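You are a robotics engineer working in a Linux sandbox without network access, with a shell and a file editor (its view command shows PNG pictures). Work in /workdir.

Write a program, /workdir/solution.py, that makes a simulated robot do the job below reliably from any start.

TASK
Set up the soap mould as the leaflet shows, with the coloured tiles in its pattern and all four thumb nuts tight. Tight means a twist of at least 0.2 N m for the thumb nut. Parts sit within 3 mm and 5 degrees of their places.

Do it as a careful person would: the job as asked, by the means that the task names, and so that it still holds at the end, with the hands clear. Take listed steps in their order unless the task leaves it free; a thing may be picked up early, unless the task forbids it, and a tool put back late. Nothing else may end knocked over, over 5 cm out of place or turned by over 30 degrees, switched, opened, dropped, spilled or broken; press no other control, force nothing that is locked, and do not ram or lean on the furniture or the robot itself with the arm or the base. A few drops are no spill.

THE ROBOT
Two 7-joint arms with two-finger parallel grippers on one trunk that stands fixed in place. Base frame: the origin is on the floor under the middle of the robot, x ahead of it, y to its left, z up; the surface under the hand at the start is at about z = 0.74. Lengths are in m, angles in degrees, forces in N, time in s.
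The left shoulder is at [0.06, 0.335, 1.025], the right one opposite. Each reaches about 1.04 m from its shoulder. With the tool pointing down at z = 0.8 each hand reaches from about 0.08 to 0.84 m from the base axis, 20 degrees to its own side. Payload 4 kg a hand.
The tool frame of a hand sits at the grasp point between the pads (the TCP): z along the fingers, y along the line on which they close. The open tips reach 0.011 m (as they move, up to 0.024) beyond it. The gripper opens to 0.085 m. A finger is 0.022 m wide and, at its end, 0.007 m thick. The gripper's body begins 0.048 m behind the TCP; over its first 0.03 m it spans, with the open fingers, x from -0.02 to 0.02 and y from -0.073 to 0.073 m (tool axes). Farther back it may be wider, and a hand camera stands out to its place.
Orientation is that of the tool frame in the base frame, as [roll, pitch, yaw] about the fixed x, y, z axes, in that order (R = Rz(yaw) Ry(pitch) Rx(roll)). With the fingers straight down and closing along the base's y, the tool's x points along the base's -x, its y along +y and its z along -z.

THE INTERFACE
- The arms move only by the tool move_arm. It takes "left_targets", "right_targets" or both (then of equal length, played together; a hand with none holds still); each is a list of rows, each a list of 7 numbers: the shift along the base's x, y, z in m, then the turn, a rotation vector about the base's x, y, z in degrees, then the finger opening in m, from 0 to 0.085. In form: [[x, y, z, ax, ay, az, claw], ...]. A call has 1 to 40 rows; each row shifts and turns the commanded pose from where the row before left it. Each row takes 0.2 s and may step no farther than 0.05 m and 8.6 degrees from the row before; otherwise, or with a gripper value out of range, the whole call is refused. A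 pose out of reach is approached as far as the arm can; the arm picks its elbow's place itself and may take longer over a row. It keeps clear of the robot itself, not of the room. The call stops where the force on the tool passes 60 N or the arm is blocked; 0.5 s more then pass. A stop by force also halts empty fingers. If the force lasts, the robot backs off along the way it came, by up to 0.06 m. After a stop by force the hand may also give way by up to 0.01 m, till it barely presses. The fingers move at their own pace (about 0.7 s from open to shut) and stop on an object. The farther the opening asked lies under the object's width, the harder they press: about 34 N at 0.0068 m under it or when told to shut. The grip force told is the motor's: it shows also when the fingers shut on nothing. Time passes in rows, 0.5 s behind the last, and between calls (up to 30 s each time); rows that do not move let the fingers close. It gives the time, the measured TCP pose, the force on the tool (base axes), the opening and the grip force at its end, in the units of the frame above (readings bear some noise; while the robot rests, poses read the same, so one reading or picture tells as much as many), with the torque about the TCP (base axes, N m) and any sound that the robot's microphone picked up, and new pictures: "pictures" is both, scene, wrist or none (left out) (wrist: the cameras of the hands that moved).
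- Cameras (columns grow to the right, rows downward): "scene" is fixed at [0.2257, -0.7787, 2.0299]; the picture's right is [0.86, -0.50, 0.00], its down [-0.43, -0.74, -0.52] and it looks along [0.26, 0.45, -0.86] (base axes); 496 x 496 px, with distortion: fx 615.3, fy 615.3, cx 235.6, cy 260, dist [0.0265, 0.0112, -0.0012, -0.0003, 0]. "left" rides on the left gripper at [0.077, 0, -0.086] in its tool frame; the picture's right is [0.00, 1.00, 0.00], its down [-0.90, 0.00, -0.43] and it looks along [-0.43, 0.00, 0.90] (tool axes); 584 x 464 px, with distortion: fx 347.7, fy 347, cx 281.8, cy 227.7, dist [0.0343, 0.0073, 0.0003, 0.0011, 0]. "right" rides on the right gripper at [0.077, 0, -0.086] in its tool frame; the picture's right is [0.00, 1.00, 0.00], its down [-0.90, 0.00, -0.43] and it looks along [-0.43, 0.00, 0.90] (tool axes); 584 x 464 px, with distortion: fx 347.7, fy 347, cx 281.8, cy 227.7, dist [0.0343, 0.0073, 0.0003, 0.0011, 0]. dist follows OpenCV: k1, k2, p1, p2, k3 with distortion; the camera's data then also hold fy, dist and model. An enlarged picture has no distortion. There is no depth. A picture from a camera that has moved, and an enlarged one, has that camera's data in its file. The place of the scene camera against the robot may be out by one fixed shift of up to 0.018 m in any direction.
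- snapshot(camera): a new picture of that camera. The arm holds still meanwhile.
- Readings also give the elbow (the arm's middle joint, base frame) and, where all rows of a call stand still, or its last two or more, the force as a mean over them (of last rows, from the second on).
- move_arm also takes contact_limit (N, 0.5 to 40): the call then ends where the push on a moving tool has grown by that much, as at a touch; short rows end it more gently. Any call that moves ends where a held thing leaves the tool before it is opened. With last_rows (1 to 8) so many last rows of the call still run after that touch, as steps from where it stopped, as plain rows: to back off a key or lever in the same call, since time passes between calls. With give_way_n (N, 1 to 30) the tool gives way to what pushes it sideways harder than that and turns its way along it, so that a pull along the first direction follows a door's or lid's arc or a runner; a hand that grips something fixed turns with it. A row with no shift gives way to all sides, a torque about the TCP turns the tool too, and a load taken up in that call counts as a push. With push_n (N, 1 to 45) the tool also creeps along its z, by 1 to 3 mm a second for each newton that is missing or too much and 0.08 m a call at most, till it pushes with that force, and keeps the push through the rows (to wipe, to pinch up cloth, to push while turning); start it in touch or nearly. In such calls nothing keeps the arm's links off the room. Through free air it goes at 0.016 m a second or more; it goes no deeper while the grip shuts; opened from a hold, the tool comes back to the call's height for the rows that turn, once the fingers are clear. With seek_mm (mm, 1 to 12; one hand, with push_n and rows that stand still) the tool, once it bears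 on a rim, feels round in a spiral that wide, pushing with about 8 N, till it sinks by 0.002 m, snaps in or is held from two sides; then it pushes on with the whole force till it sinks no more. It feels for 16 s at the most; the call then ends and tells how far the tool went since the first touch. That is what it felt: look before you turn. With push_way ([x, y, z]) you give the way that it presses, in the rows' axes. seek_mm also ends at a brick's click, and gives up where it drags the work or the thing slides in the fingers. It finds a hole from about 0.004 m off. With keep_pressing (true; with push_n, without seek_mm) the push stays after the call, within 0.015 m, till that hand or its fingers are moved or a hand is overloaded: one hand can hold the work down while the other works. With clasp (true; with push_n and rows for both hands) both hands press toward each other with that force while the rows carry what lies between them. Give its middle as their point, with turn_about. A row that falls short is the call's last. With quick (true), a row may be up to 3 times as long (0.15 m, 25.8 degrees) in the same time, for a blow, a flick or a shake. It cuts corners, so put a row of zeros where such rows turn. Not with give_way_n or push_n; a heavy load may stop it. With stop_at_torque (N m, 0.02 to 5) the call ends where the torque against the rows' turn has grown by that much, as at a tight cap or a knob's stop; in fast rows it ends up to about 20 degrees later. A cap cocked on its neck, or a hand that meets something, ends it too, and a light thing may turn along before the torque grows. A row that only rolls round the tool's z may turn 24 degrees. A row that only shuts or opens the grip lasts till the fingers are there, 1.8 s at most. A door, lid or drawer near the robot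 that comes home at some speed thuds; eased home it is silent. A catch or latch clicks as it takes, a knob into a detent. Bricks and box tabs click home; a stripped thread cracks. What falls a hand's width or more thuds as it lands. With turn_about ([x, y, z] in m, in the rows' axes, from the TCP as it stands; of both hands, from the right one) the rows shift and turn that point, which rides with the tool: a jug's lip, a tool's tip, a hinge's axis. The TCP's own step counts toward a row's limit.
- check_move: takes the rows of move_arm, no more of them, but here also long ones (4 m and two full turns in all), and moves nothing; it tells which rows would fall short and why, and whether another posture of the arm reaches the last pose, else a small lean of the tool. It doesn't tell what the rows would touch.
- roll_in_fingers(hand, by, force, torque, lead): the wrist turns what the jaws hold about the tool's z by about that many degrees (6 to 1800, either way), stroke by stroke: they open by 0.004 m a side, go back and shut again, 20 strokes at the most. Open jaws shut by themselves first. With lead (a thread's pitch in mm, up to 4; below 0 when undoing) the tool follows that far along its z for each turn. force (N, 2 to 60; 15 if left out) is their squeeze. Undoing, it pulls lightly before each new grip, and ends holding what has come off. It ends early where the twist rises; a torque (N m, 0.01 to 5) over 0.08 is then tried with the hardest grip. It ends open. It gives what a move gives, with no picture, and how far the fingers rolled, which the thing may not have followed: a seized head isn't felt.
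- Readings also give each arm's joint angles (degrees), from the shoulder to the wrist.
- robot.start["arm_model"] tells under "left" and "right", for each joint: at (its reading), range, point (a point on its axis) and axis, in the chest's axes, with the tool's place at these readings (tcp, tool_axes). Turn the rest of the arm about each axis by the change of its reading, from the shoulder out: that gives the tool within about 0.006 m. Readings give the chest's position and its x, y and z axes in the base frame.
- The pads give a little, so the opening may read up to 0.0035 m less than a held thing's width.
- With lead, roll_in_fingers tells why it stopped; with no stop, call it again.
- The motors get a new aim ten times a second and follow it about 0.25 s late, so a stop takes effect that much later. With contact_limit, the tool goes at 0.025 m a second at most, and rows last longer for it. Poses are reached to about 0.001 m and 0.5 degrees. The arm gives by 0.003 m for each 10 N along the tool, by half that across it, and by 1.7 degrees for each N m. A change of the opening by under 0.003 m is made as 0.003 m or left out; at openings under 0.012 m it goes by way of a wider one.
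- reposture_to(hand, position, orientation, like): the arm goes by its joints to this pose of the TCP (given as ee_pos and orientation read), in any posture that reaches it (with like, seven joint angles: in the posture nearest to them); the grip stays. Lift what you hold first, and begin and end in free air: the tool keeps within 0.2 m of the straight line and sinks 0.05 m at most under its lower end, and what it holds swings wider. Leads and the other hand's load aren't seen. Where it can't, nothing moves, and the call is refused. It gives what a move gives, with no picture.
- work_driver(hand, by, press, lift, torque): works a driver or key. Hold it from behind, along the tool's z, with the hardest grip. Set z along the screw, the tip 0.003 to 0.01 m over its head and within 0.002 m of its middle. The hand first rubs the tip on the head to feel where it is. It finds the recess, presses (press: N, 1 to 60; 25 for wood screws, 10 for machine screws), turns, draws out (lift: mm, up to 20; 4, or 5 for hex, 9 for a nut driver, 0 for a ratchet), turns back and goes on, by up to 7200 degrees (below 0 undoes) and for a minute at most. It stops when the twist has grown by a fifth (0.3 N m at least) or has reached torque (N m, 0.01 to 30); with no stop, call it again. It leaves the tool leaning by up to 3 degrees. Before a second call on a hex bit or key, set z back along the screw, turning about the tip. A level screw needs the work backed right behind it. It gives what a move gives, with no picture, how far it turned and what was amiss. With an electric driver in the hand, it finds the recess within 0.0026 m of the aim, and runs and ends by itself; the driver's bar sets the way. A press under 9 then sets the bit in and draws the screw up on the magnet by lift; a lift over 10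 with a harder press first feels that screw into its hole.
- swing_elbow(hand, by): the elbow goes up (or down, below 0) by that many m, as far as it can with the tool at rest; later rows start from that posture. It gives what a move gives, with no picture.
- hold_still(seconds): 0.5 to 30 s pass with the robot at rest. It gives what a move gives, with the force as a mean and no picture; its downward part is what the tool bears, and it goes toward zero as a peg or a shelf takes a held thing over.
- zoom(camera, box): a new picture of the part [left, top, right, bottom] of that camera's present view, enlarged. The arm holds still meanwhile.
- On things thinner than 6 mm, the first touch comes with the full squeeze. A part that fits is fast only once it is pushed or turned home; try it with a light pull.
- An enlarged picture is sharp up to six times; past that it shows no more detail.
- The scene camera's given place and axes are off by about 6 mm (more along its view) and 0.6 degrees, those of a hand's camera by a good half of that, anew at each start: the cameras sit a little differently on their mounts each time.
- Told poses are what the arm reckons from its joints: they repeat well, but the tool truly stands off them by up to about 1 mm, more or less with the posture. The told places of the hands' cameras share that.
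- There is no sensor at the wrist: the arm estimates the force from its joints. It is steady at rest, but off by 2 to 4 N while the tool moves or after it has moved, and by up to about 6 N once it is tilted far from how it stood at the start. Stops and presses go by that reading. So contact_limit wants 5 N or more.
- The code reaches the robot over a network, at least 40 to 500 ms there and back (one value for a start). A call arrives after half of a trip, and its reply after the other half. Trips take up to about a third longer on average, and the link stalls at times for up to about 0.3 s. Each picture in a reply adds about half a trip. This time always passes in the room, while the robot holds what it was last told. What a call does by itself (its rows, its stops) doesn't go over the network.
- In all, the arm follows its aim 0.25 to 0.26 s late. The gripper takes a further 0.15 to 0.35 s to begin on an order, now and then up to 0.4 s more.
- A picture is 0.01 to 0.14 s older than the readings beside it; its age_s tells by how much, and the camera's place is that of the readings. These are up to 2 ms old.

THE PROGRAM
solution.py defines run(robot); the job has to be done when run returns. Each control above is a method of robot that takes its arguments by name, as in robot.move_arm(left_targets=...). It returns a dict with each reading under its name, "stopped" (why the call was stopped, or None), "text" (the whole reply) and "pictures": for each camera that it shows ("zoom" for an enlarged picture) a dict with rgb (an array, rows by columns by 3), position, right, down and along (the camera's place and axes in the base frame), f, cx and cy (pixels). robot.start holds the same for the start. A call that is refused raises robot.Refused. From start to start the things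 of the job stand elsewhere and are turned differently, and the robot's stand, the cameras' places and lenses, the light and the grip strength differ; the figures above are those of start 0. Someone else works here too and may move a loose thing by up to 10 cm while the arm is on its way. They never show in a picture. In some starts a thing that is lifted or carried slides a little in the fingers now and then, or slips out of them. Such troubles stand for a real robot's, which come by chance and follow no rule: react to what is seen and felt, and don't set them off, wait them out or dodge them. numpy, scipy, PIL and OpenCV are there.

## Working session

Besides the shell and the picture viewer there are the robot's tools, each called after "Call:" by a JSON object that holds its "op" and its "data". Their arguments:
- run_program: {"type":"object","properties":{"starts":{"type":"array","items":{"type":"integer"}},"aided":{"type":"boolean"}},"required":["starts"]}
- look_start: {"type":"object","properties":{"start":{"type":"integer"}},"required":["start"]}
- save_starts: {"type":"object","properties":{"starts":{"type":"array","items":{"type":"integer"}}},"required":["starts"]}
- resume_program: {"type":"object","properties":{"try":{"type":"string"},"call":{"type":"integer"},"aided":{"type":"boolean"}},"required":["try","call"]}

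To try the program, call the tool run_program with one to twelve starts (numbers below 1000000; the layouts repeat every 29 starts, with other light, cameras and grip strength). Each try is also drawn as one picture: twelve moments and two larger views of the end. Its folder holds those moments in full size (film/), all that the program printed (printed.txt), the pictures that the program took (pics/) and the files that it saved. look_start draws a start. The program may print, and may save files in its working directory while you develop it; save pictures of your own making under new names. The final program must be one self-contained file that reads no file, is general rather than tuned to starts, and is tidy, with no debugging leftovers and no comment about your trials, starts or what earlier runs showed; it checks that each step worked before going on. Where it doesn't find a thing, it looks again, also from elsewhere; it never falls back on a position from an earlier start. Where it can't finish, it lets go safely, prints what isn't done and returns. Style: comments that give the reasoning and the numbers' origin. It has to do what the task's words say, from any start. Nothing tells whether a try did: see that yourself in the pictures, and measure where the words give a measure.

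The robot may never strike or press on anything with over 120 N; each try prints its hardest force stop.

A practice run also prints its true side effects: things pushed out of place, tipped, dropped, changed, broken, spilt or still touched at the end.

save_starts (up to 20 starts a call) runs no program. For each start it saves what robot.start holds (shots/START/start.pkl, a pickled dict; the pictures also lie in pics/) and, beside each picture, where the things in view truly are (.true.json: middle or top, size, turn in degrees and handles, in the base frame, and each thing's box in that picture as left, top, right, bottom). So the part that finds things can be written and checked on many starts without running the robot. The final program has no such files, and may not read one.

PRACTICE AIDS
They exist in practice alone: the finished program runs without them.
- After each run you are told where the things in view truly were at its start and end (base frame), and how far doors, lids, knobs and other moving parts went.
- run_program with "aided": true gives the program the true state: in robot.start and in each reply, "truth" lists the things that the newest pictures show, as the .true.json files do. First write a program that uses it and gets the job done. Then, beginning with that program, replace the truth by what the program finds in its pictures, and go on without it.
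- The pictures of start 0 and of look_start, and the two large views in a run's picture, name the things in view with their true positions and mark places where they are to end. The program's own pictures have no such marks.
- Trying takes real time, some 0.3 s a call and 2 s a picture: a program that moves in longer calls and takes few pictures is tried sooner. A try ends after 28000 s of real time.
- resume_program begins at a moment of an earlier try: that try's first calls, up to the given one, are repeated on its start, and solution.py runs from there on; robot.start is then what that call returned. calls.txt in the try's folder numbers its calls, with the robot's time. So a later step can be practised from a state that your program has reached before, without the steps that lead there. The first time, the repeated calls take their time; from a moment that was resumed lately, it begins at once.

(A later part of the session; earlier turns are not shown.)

View /workdir/dev/v/a.png

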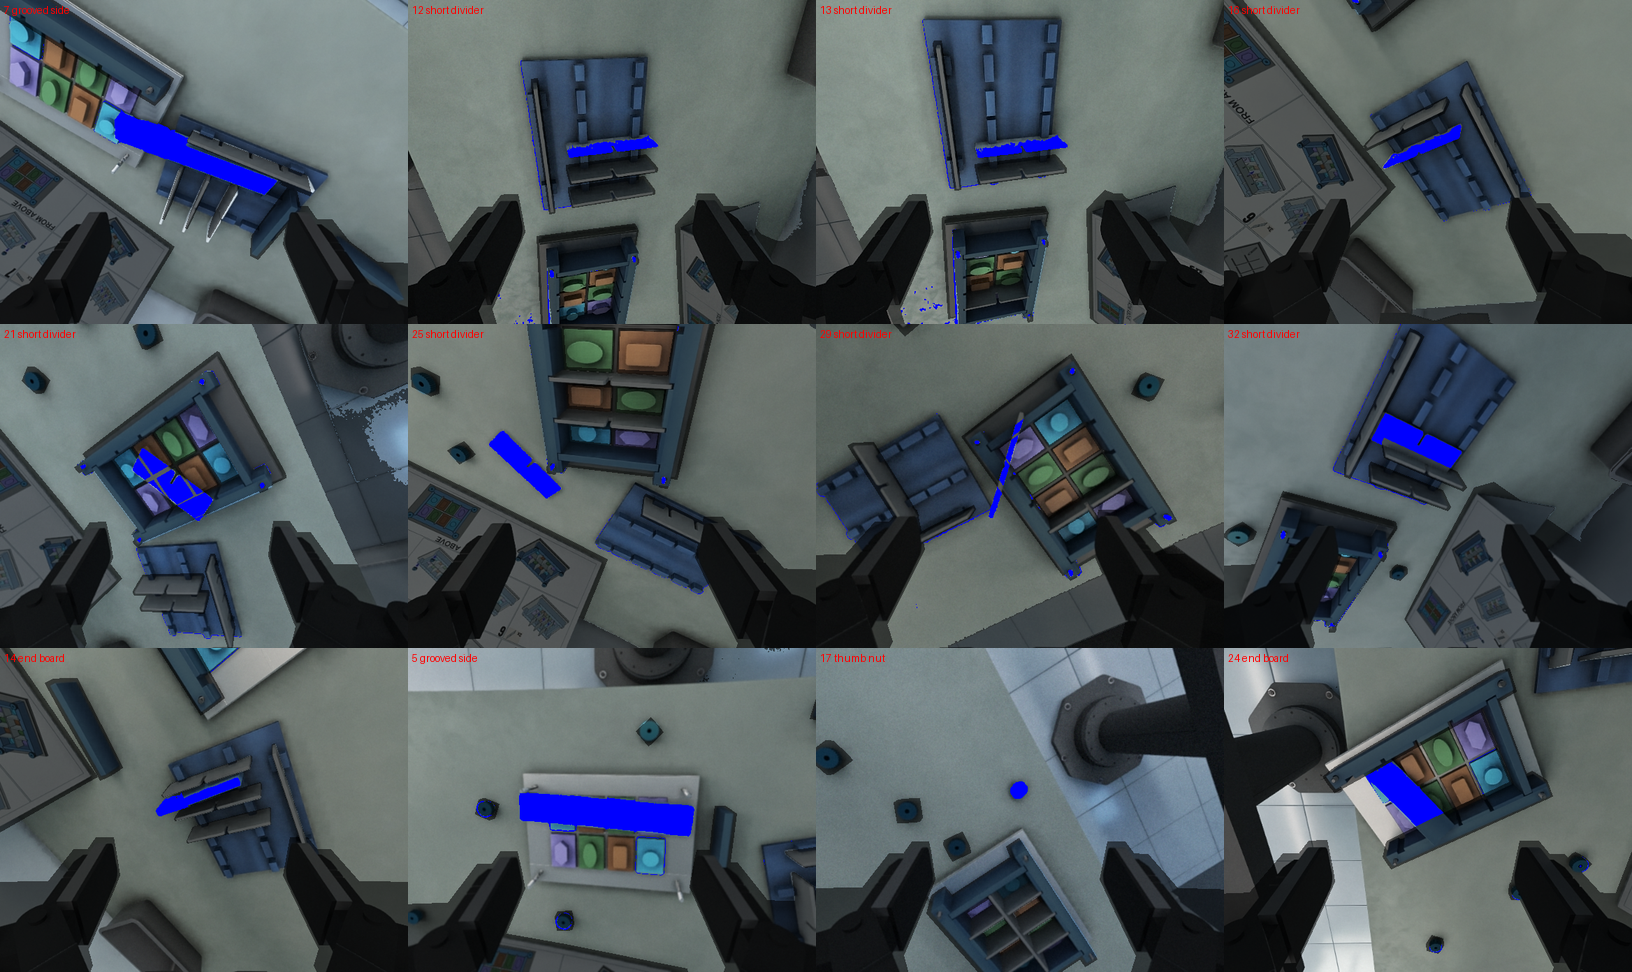

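```bash
cd /workdir; wc -l src/*; cat src/00_head.py src/10_view.py src/15_find.py
```

```text
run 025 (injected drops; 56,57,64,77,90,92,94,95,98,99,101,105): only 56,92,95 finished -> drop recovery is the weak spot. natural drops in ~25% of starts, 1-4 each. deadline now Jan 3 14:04
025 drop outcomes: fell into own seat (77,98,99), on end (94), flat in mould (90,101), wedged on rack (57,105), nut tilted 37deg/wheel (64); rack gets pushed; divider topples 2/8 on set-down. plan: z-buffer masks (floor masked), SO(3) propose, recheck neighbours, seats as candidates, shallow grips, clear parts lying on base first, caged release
    83 src/00_head.py
   301 src/10_view.py
   126 src/15_find.py
   182 src/20_parts.py
    63 src/25_leaflet.py
   292 src/30_arm.py
   182 src/40_scene.py
   237 src/50_plan.py
   201 src/60_hands.py
   399 src/70_job.py
  2066 total
import contextlib
import copy
import functools
import itertools

import cv2
import numpy as np
from scipy import ndimage
from scipy.optimize import least_squares
from scipy.spatial.transform import Rotation

MM = 0.001
UP = np.array([0.0, 0.0, 1.0])
HANDS = ("left", "right")
CORNERS = np.array(list(itertools.product((-1, 1), repeat=3)))
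LATTICE = np.array(list(itertools.product(np.linspace(-1, 1, 5), repeat=3)))


# ------------------------------------------------------------------ frames

def frame(pos=(0, 0, 0), rot=None):
    """A rigid pose as a 4 x 4 matrix."""
    T = np.eye(4)
    T[:3, 3] = pos
    if rot is not None:
        T[:3, :3] = rot
    return T


def turn(axis, degrees):
    """Rotation matrix about a named axis or a unit vector."""
    if isinstance(axis, str):
        axis = np.eye(3)["xyz".index(axis)]
    return cv2.Rodrigues(np.asarray(axis, float) * np.radians(degrees))[0]


def flat(x, y, z, yaw):
    """Pose of a thing that stands upright."""
    return frame((x, y, z), turn("z", yaw))


def nudge(d):
    """Pose from a shift (m) and a rotation vector (rad)."""
    return frame(d[:3], Rotation.from_rotvec(d[3:]).as_matrix())


def gap(A, B):
    """The nudge that leads from A to B, in the axes of A."""
    D = inv(A) @ B
    return np.r_[D[:3, 3], Rotation.from_matrix(D[:3, :3]).as_rotvec()]


def inv(T):
    return frame(-T[:3, :3].T @ T[:3, 3], T[:3, :3].T)


def put(T, points):
    return np.asarray(points, float) @ T[:3, :3].T + T[:3, 3]


def shifted(T, d):
    return frame(T[:3, 3] + d, T[:3, :3])


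def heading(T):
    return np.degrees(np.arctan2(T[1, 0], T[0, 0]))


def wrap(degrees, period=360.0):
    return (degrees + period / 2) % period - period / 2


def unit(v):
    return v / np.maximum(np.linalg.norm(v, axis=-1, keepdims=True), 1e-12)


def norm(v):
    return float(np.linalg.norm(v))


def spread(mm, degrees):
    """Six tolerances of a pose, in m and rad, from mm and degrees."""
    return np.r_[np.broadcast_to(mm, 3) * MM, np.radians(np.broadcast_to(degrees, 3))]


# ---------------------------------------------------------------- pictures

class View:
    """One picture with the pose (x right, y down, z along) and lens of its camera."""

    def __init__(self, picture, pose, fingers=(), table=np.zeros(3)):
        self.pose = pose
        self.fingers = fingers     # boxes of the hand that hide a part of the picture
        self.table = table         # the tone that the table top has in this camera
        self.rgb = np.asarray(picture["rgb"], np.float32)
        self.size = np.array(self.rgb.shape[1::-1])
        self.f = np.array([picture["f"], picture.get("fy", picture["f"])])
        self.c = np.array([picture["cx"], picture["cy"]])
        self.dist = np.asarray(picture.get("dist", np.zeros(5)), float)
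        # Edges are found in log colour, so that shade and sunlight count alike.
        self.log = cv2.GaussianBlur(np.log(self.rgb + 25.0), (0, 0), 0.7)
        red, green, blue = np.moveaxis(np.log(cv2.GaussianBlur(self.rgb, (0, 0), 0.8) + 4), -1, 0)
        self.own_tone = np.dstack([red - green, blue - green, green])

    @property
    def eye(self):
        return self.pose[:3, 3]

    @property
    def tone(self):
        """Log of red to green, of blue to green and of green, counted from the table's."""
        return self.own_tone - np.float32(self.table)

    def covered(self, boxes):
        """The pixels that some boxes, or the fingers, cover."""
        mask = np.zeros(self.rgb.shape[:2], np.uint8)
        for T, half in [*boxes, *self.fingers]:
            # Only the part of a box that lies in front of the camera counts.
            points = put(T, LATTICE * half)
            at = self.pixels(points[put(inv(self.pose), points)[:, 2] > 0.02])
            if len(at):
                cv2.fillConvexPoly(mask, cv2.convexHull(np.rint(at).astype(np.int32)), 1)
        return mask > 0

    def bend(self, xy):
        k1, k2, p1, p2, k3 = self.dist
        x, y = xy[..., 0], xy[..., 1]
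        r2 = np.minimum(x * x + y * y, 4.0)
        k = 1 + r2 * (k1 + r2 * (k2 + r2 * k3))
        return np.stack([x * k + 2 * p1 * x * y + p2 * (r2 + 2 * x * x),
                         y * k + p1 * (r2 + 2 * y * y) + 2 * p2 * x * y], -1)

    def pixels(self, points, pose=None):
        q = put(inv(self.pose if pose is None else pose), points)
        return self.bend(q[..., :2] / np.maximum(q[..., 2:], 1e-3)) * self.f + self.c

    def rays(self, pixels):
        want = (np.asarray(pixels, float) - self.c) / self.f
        xy = want.copy()
        for _ in range(5):
            xy += want - self.bend(xy)
        return unit(np.concatenate([xy, np.ones_like(xy[..., :1])], -1)) @ self.pose[:3, :3].T

    def on_level(self, pixels, z):
        d = self.rays(pixels)
        return self.eye + d * ((z - self.eye[2]) / np.minimum(d[..., 2:], -1e-3))

    def inside(self, pixels, margin=0):
        return ((pixels >= margin) & (pixels <= self.size - 1 - margin)).all(-1)

    def sees(self, points, boxes=(), margin=0):
        """Which points lie in the picture with no box (pose, half size) in front."""
        points = np.asarray(points, float)
        ok = self.inside(self.pixels(points), margin)
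        for T, half in [*boxes, *self.fingers]:
            back = inv(T)
            o = put(back, self.eye)
            d = put(back, points) - o
            d = np.where(np.abs(d) < 1e-9, 1e-9, d)
            a, b = (-half - o) / d, (half - o) / d
            enter, leave = np.minimum(a, b).max(-1), np.maximum(a, b).min(-1)
            ok &= ~((enter < leave) & (enter < 1) & (leave > 0))
        return ok


def sample(image, pixels):
    """Bilinear lookup of an image at an array (..., 2) of pixels; a mask is 0 beyond its rim."""
    flat_ = np.asarray(pixels, np.float32).reshape(-1, 2)
    n, width = len(flat_), 1024
    grid = np.zeros((-(-max(n, 1) // width) * width, 2), np.float32)
    grid[:n] = flat_
    out = cv2.remap(image, grid.reshape(-1, width, 2), None, cv2.INTER_LINEAR,
                    borderMode=cv2.BORDER_REPLICATE if image.ndim == 3 else cv2.BORDER_CONSTANT)
    return out.reshape(-1, *image.shape[2:])[:n].reshape(*np.shape(pixels)[:-1], *image.shape[2:])


# ------------------------------------------------------- edge models and fit

def box(low, high):
    """A box as its pose and half size, from two opposite corners in mm."""
    low, high = np.array(low) * MM, np.array(high) * MM
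    return frame((low + high) / 2), np.abs(high - low) / 2


def moved(T, boxes, grow=0.0):
    return [(T @ B, half + grow) for B, half in boxes]


def grown(boxes, by):
    return moved(np.eye(4), boxes, by)


def lowest(boxes):
    return min(T[2, 3] - np.abs(T[2, :3]) @ half for T, half in boxes)


def clearance(these, those):
    """Least distance between two sets of boxes along their separating axes; below 0 they cut."""
    if not len(these) or not len(those):
        return np.inf
    pairs = np.array(list(itertools.product(range(len(these)), range(len(those))))).T
    (A, a), (B, b) = [[np.array(column)[k] for column in zip(*boxes)]
                      for boxes, k in zip((these, those), pairs)]
    u, v = A[:, :3, :3].transpose(0, 2, 1), B[:, :3, :3].transpose(0, 2, 1)
    axes = np.concatenate([u, v, unit(np.cross(u[:, :, None], v[:, None]).reshape(-1, 9, 3))], 1)
    apart = (np.abs(axes @ (A - B)[:, :3, 3:]) - np.abs(axes @ A[:, :3, :3]) @ a[..., None]
< truncated lines 268-290 >
...    self.add(a + (b - a) * ((np.arange(n) + 0.5) / n)[:, None], unit(b - a), face)

    def loop(self, corners, z, wall=0):
        """A level outline, anticlockwise; wall=1 for the foot of a wall, -1 for that of a pit."""
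        for a, b in zip(corners, np.roll(corners, -1, 0)):
            self.line((*a, z), (*b, z), wall * np.array([b[1] - a[1], a[0] - b[0], 0]))

    def ring(self, x, y, z, rx, ry=None, n=24, wall=0):
        a = (np.arange(n) + 0.5) * 2 * np.pi / n
        c, s, ry = np.cos(a), np.sin(a), ry or rx
        self.add(np.c_[x + rx * c, y + ry * s, z + 0 * a], unit(np.c_[-rx * s, ry * c, 0 * a]),
                 unit(np.c_[ry * c, rx * s, 0 * a]) * wall)

    def prism(self, corners, low, high, axis=2):
        """All edges of an outline that is drawn out along an axis."""
        for a, b in zip(np.array(corners, float), np.roll(np.array(corners, float), -1, 0)):
            for level in (low, high):
                self.line(np.insert(a, axis, level), np.insert(b, axis, level))
            self.line(np.insert(a, axis, low), np.insert(a, axis, high))

    def solid(self, low, high):
        self.boxes.append(box(low, high))

    def post(self, x, y, z0, z1, radius):
        """An upright cylinder: its outline depends on where it is seen from."""
        self.posts.append(np.array([x, y, z0, z1, radius]) * MM)

    def joined(self, members):
        """This shape together with others, given as (shape, pose in this one's frame)."""
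        whole = Shape(self.step)
        whole.posts = self.posts
        for shape, T in [(self, np.eye(4)), *members]:
            whole.add(put(T, shape.points) / MM, shape.tangents @ T[:3, :3].T, shape.faces @ T[:3, :3].T)
            whole.boxes += moved(T, shape.boxes)
        return whole

    def shown(self, view, T, others=(), margin=3):
        """The edge points (own frame) and their tangents that a view shows."""
        eye = put(inv(T), view.eye)
        keep = ((eye - self.points) * self.faces).sum(1) >= 0
        P, D = [self.points[keep]], [self.tangents[keep]]
        for x, y, z0, z1, radius in self.posts:
            side = unit(np.array([eye[1] - y, x - eye[0], 0.0])) * radius
            z = np.arange(z0 + MM, z1, 2 * MM)
            for s in (side, -side):
                P.append(np.c_[x + s[0] + 0 * z, y + s[1] + 0 * z, z])
                D.append(np.tile(UP, (len(z), 1)))
        P, D = np.concatenate(P), np.concatenate(D)
        # An edge that points at the camera has no direction in the picture.
        ok = np.abs((unit(P - eye) * D).sum(1)) < 0.97
        # The boxes are taken a little small, or they would hide their own edges.
        ok &= view.sees(put(T, P), [*moved(T, self.boxes, -0.15 * MM), *others], margin)
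        return P[ok], D[ok]


def rectangle(hx, hy, x=0.0, y=0.0):
    return np.array([(x - hx, y - hy), (x + hx, y - hy), (x + hx, y + hy), (x - hx, y + hy)])


class Probe:
    """Edge strength across the expected edges of a shape in one view.

    strength[i, k] belongs to point i, (k - half) half-pixels along its normal."""

    def __init__(self, view, shape, T, others, reach):
        self.view, self.half = view, int(2 * reach)
        self.P, D = shape.shown(view, T, others)
        self.at = view.pixels(put(T, self.P))
        along = unit(view.pixels(put(T, self.P + 1e-4 * D)) - self.at)
        self.normal = np.c_[-along[:, 1], along[:, 0]]
        t = np.arange(-self.half - 1, self.half + 2) / 2
        grid = (self.at[:, None, None] + self.normal[:, None, None] * t[:, None, None]
                + along[:, None, None] * np.array([-2.0, -1, 0, 1, 2])[:, None])
        profile = sample(view.log, grid).mean(2)
        self.strength = np.linalg.norm(profile[:, 2:] - profile[:, :-2], axis=-1)
        self.strength *= view.inside(grid[:, 1:-1, 2], 1)

    def offsets(self, T, camera=None):
        """How far (px) the points move across their edges when the part stands at T."""
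        return ((self.view.pixels(put(T, self.P), camera) - self.at) * self.normal).sum(1)

    def slopes(self, T):
        here = self.offsets(T)
        return np.stack([self.offsets(T @ nudge(d)) - here for d in np.eye(6) * 1e-5], 1) / 1e-5

    def peaks(self, expected, window):
        """Place (px) and weight of the best edge within a window of the expected places."""
        s = self.strength
        t = (np.arange(1, s.shape[1] - 1) - self.half) / 2
        low, mid, high = s[:, :-2], s[:, 1:-1], s[:, 2:]
        worth = (np.sqrt(mid) * ((mid >= low) & (mid > high))
                 * np.exp(-0.5 * ((t - expected[:, None]) / window) ** 2))
        i, k = np.arange(len(s)), worth.argmax(1)
        a, b, c = low[i, k], mid[i, k], high[i, k]
        place = t[k] + 0.25 * (a - c) / np.minimum(a - 2 * b + c, -1e-9)
        # Grain gives slopes up to about 0.012 per pixel; clear edges give 0.06 and more.
        return place, np.clip((b - 0.012) / 0.05, 0, 1) * (worth[i, k] > 0)


def search(views, shape, T, doubt, others):
    """The rough pose of a shape within the doubt round T.

    Neighbouring edges look alike, so all are matched at once: random poses are drawn
    ever closer round the best ones, and rated on ever less blurred profiles."""
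    span = norm(doubt[:3]) + doubt[3:].max() * np.abs(shape.points).max()
    rng = np.random.default_rng(0)
    tries, best = rng.uniform(-1, 1, (1500, 6)), np.zeros((1, 6))
    # A short edge lies on its profiles only once the long ones are matched: hence two passes.
    for widths in ((0.16, 0.08), (0.08, 0.04, 0.02)):
        centre, there = best[0], T @ nudge(best[0] * doubt)
        probes = [Probe(v, shape, there, others, min(1.3 * span * v.f[0] / max(norm(T[:3, 3] - v.eye), 0.08) + 3, 70))
                  for v in views]
        probes = [(p, p.slopes(there) * doubt) for p in probes if len(p.P)]
        for width in widths:
            score = np.zeros(len(tries))
            for p, J in probes:
                blur = max(1.0, 0.8 * width * np.sqrt((J ** 2).sum(1).mean()))
                s = ndimage.gaussian_filter1d(np.sqrt(np.minimum(p.strength, 0.15)), blur, axis=1)
                s -= np.median(s, 1, keepdims=True)
                s[:, [0, -1]] = 0
                k = np.clip(np.rint(2 * (tries - centre) @ J.T).astype(int) + p.half, 0, 2 * p.half)
                score += s[np.arange(len(s)), k].sum(1)
            best = tries[np.argsort(-score)[:25]]
            near = np.repeat(best, 20, 0) + rng.normal(0, width * 0.7, (500, 6))
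            alone = [np.where(axis, value, best[0]) for axis in np.eye(6)[doubt > 0] for value in np.linspace(-1, 1, 33)]
            tries = np.r_[best, np.clip(near, -1.2, 1.2), alone]
    return T @ nudge(best[0] * doubt)


def fit(views, shape, T, doubt, others=(), wide=True):
    """Pose of a shape near T whose edges match the views best.

    doubt: how far each of the six pose values (own axes) may be off; 0 holds it fixed.
    wide: search all of that range first. Returns the pose, the share of its shown edge
    points that lie on an edge of the picture, and the count of those points."""
    start, free = T, np.flatnonzero(doubt > 0)
    if wide:
        T = search(views, shape, T, doubt, others)
    for windows in ((3.0, 2.0, 1.5), (1.5, 1.0, 1.0)):
        probes = [p for p in (Probe(v, shape, T, others, 8) for v in views) if len(p.P)]
        if not probes:
            return start, 0.0, 0
        J = np.concatenate([p.slopes(T) for p in probes])[:, free] * doubt[free]
        for window in windows:
            now = [p.offsets(T) for p in probes]
            found = [p.peaks(e, window) for p, e in zip(probes, now)]
            miss = np.concatenate([f[0] - e for f, e in zip(found, now)])
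            clear = np.concatenate([f[1] for f in found])
            # Errors of neighbouring points go together: they count as 2 px each.
            w = clear / (1 + (miss / window) ** 2) ** 2 / 2.0 ** 2
            off = gap(start, T)[free] / doubt[free]
            d = np.zeros(6)
            d[free] = doubt[free] * np.linalg.solve((J.T * w) @ J + np.eye(len(free)),
                                                    (J.T * w) @ miss - off)
            T = T @ nudge(d)
    return T, float(np.mean((np.abs(miss) < shape.slack) & (clear > 0.15))), len(miss)


# --------------------------------------------------------- finding by colour

# Hue, its half width (degrees) and least saturation of each material. They are counted from
# the table's tone, which takes out the cast of the camera and of the light.
TINTS = {"pink": (17, 22, 0.17), "yellow": (-77, 14, 0.3), "green": (-136, 25, 0.2),
         "blue": (125, 25, 0.2), "wood": (-51, 12, 0.16), "brown": (-27, 15, 0.15),
         "brass": (-72, 20, 0.22)}


def tinted(tone, tint):
    """From 1 where a tone surely is of a material to -1 where it surely is not."""
    red, blue, bright = np.moveaxis(tone, -1, 0)
    saturation = np.hypot(red, blue)
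    if tint in TINTS:
        hue, width, least = TINTS[tint]
        off = np.abs(wrap(np.degrees(np.arctan2(blue, red)) - hue))
        if tint == "brass":
            least = np.interp(bright, (0.3, 0.6), (least, 0.08))      # it pales where it glares
        sure = np.minimum((width - off) / 3, (saturation - least) / 0.03)
    else:
        # Grey and white things are less green than the table, and mostly brighter.
        sure = (0.8 * red + 0.5 * blue + 0.03 * np.clip(bright, -0.2, 1) - 0.032) / 0.012
        if tint == "white":
            sure = np.minimum(sure, np.minimum((0.17 - saturation) / 0.03, (bright + 0.45) / 0.1))
        else:
            sure = np.maximum(sure, np.maximum((saturation - 0.1) / 0.03, (-0.9 - bright) / 0.1))
    return np.clip(sure, -1, 1).astype(np.float32)


class Outline:
    """Probes on the edges of a convex prism (mm), to tell how well it covers a patch of colour."""

    def __init__(self, corners, low, high):
        corners = np.c_[corners, np.zeros(len(corners))]
        walls = unit(np.cross(np.roll(corners, -1, 0) - corners, UP))
        probes = []
        for a, b, wall, before in zip(corners, np.roll(corners, -1, 0), walls, np.roll(walls, 1, 0)):
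            n = int(np.clip(norm(b - a) / 15, 1, 4))
            for k, (z, lid) in itertools.product(range(n), ((low, -UP), (high, UP))):
                probes.append((a + (b - a) * (k + 0.5) / n + z * UP, wall, lid))
            probes.append((a + (low + high) / 2 * UP, wall, before))
        points, self.one, self.other = np.array(probes).transpose(1, 0, 2)
        self.points = points * MM
        self.middle = np.array([0, 0, low + high]) / 2 * MM
        self.half = np.abs(self.points - self.middle).max(0)

    def match(self, masks, R, t, margin):
        """For poses (R, t): the summed step from colour inside to none outside, and its most."""
        out = unit(self.one + self.other) * margin
        inner = self.points - np.clip(out, -0.8 * self.half, 0.8 * self.half)
        world = np.r_[inner, self.points + out] @ R.transpose(0, 2, 1) + t[:, None]
        total, most = np.zeros((2, len(t)))
        for view, mask in masks:
            eye = np.einsum("ni,nij->nj", view.eye - t, R)
            # The edges between a face that is turned to the camera and one that is not.
            rim = np.not_equal(*[eye @ n.T > (self.points * n).sum(1) for n in (self.one, self.other)])
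            inside, outside = np.split(sample(mask, view.pixels(world)), 2, 1)
            total += ((inside - outside) * rim).sum(1)
            most += ((np.abs(inside) + np.abs(outside)) * rim).sum(1)
        return total, most


def climb(score, poses, steps, rng):
    """Improve each row of poses by random trials with shrinking steps."""
    for shrink in 0.72 ** np.arange(10):
        trials = poses[:, None] + rng.normal(0, shrink, (len(poses), 40, len(steps))) * steps
        trials[:, 0] = poses
        best = score(trials.reshape(-1, len(steps))).reshape(len(poses), -1).argmax(1)
        poses = trials[np.arange(len(poses)), best]
    return poses


def distinct(poses, scores, count, apart):
    """Indices of the best poses whose places lie apart from one another."""
    kept = []
    while len(kept) < count and scores.max() > -np.inf:
        kept.append(scores.argmax())
        scores = np.where(np.hypot(*(poses[:, :2] - poses[kept[-1], :2]).T) < apart, -np.inf, scores)
    return kept


def propose(masks, outline, rest, allowed, lift=0.0, tilt=0.0):
    """Likely poses of a thing in masks (view, image), as (pose, goodness, summed match).

    rest: how it is turned as it lies; allowed(points): where it may be;
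    lift, tilt: how far (m, degrees) it may be off lying flat on the table."""
    rng = np.random.default_rng(0)
    height = TABLE + np.abs(rest[2]) @ outline.half
    # Seeds are lines of sight to the colour, given by where they are at that height and 1 m higher.
    seeds = np.concatenate([np.stack([view.on_level(np.argwhere(mask > 0.5)[::3, ::-1], z) for z in (height, height + 1)], 1)
                            for view, mask in masks])
    seeds = seeds[allowed(seeds[:, 0])]
    if not len(seeds):
        return []
    masks = [(view, mask) for view, mask in masks if view.inside(view.pixels(seeds[::7, 0])).any()]
    bounds = np.array([(0, -tilt, -tilt), (lift, tilt, tilt)])

    def frames(poses):
        # A pose is x, y, heading, lift and two tilts; a tilt raises the thing by itself.
        up, roll, pitch = np.clip(poses[:, 3:], *bounds).T
        R = Rotation.from_euler("xyz", np.c_[roll, pitch, poses[:, 2]], degrees=True).as_matrix() @ rest
        middle = np.c_[poses[:, :2], TABLE + np.abs(R[:, 2]) @ outline.half + up]
        return R, middle - R @ outline.middle

    def scorer(margin):
        soft = [(view, cv2.GaussianBlur(mask, (0, 0), 0.5 * margin * view.f[0] / (view.eye[2] - TABLE)))
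                for view, mask in masks]
        return lambda poses: outline.match(soft, *frames(poses), margin)[0]

    size = outline.half.max()
    n = int(np.clip(len(seeds), 1000, 5000)) * (1 + round(tilt / 15))
    poses = np.c_[np.zeros((n, 2)), rng.uniform(0, 180, n), rng.uniform(*bounds, (n, 3)) * rng.uniform(0, 1, (n, 1))]
    low, high = seeds[rng.integers(len(seeds), size=n)].transpose(1, 0, 2)
    R, t = frames(poses)
    poses[:, :2] = (low + (high - low) * ((t + R @ outline.middle)[:, 2:] - height))[:, :2]
    coarse, fine = scorer(3 * MM + size / 20), scorer(2.5 * MM)
    poses = poses[distinct(poses, coarse(poses), 14, 0.018)]
    steps = np.r_[size / 6, size / 6, 10, bounds[1] / 4]
    poses = climb(coarse, poses, steps, rng)
    poses = climb(fine, poses[distinct(poses, coarse(poses), 7, 0.012)], steps / 4, rng)
    R, t = frames(poses)
    total, most = outline.match(masks, R, t, 2.5 * MM)
    # A thing that shows with only a few probes must not pass for a good match.
    return [(frame(t[k], R[k]), total[k] / (most[k] + 6), total[k]) for k in distinct(poses, total, 7, 0.012)]
```

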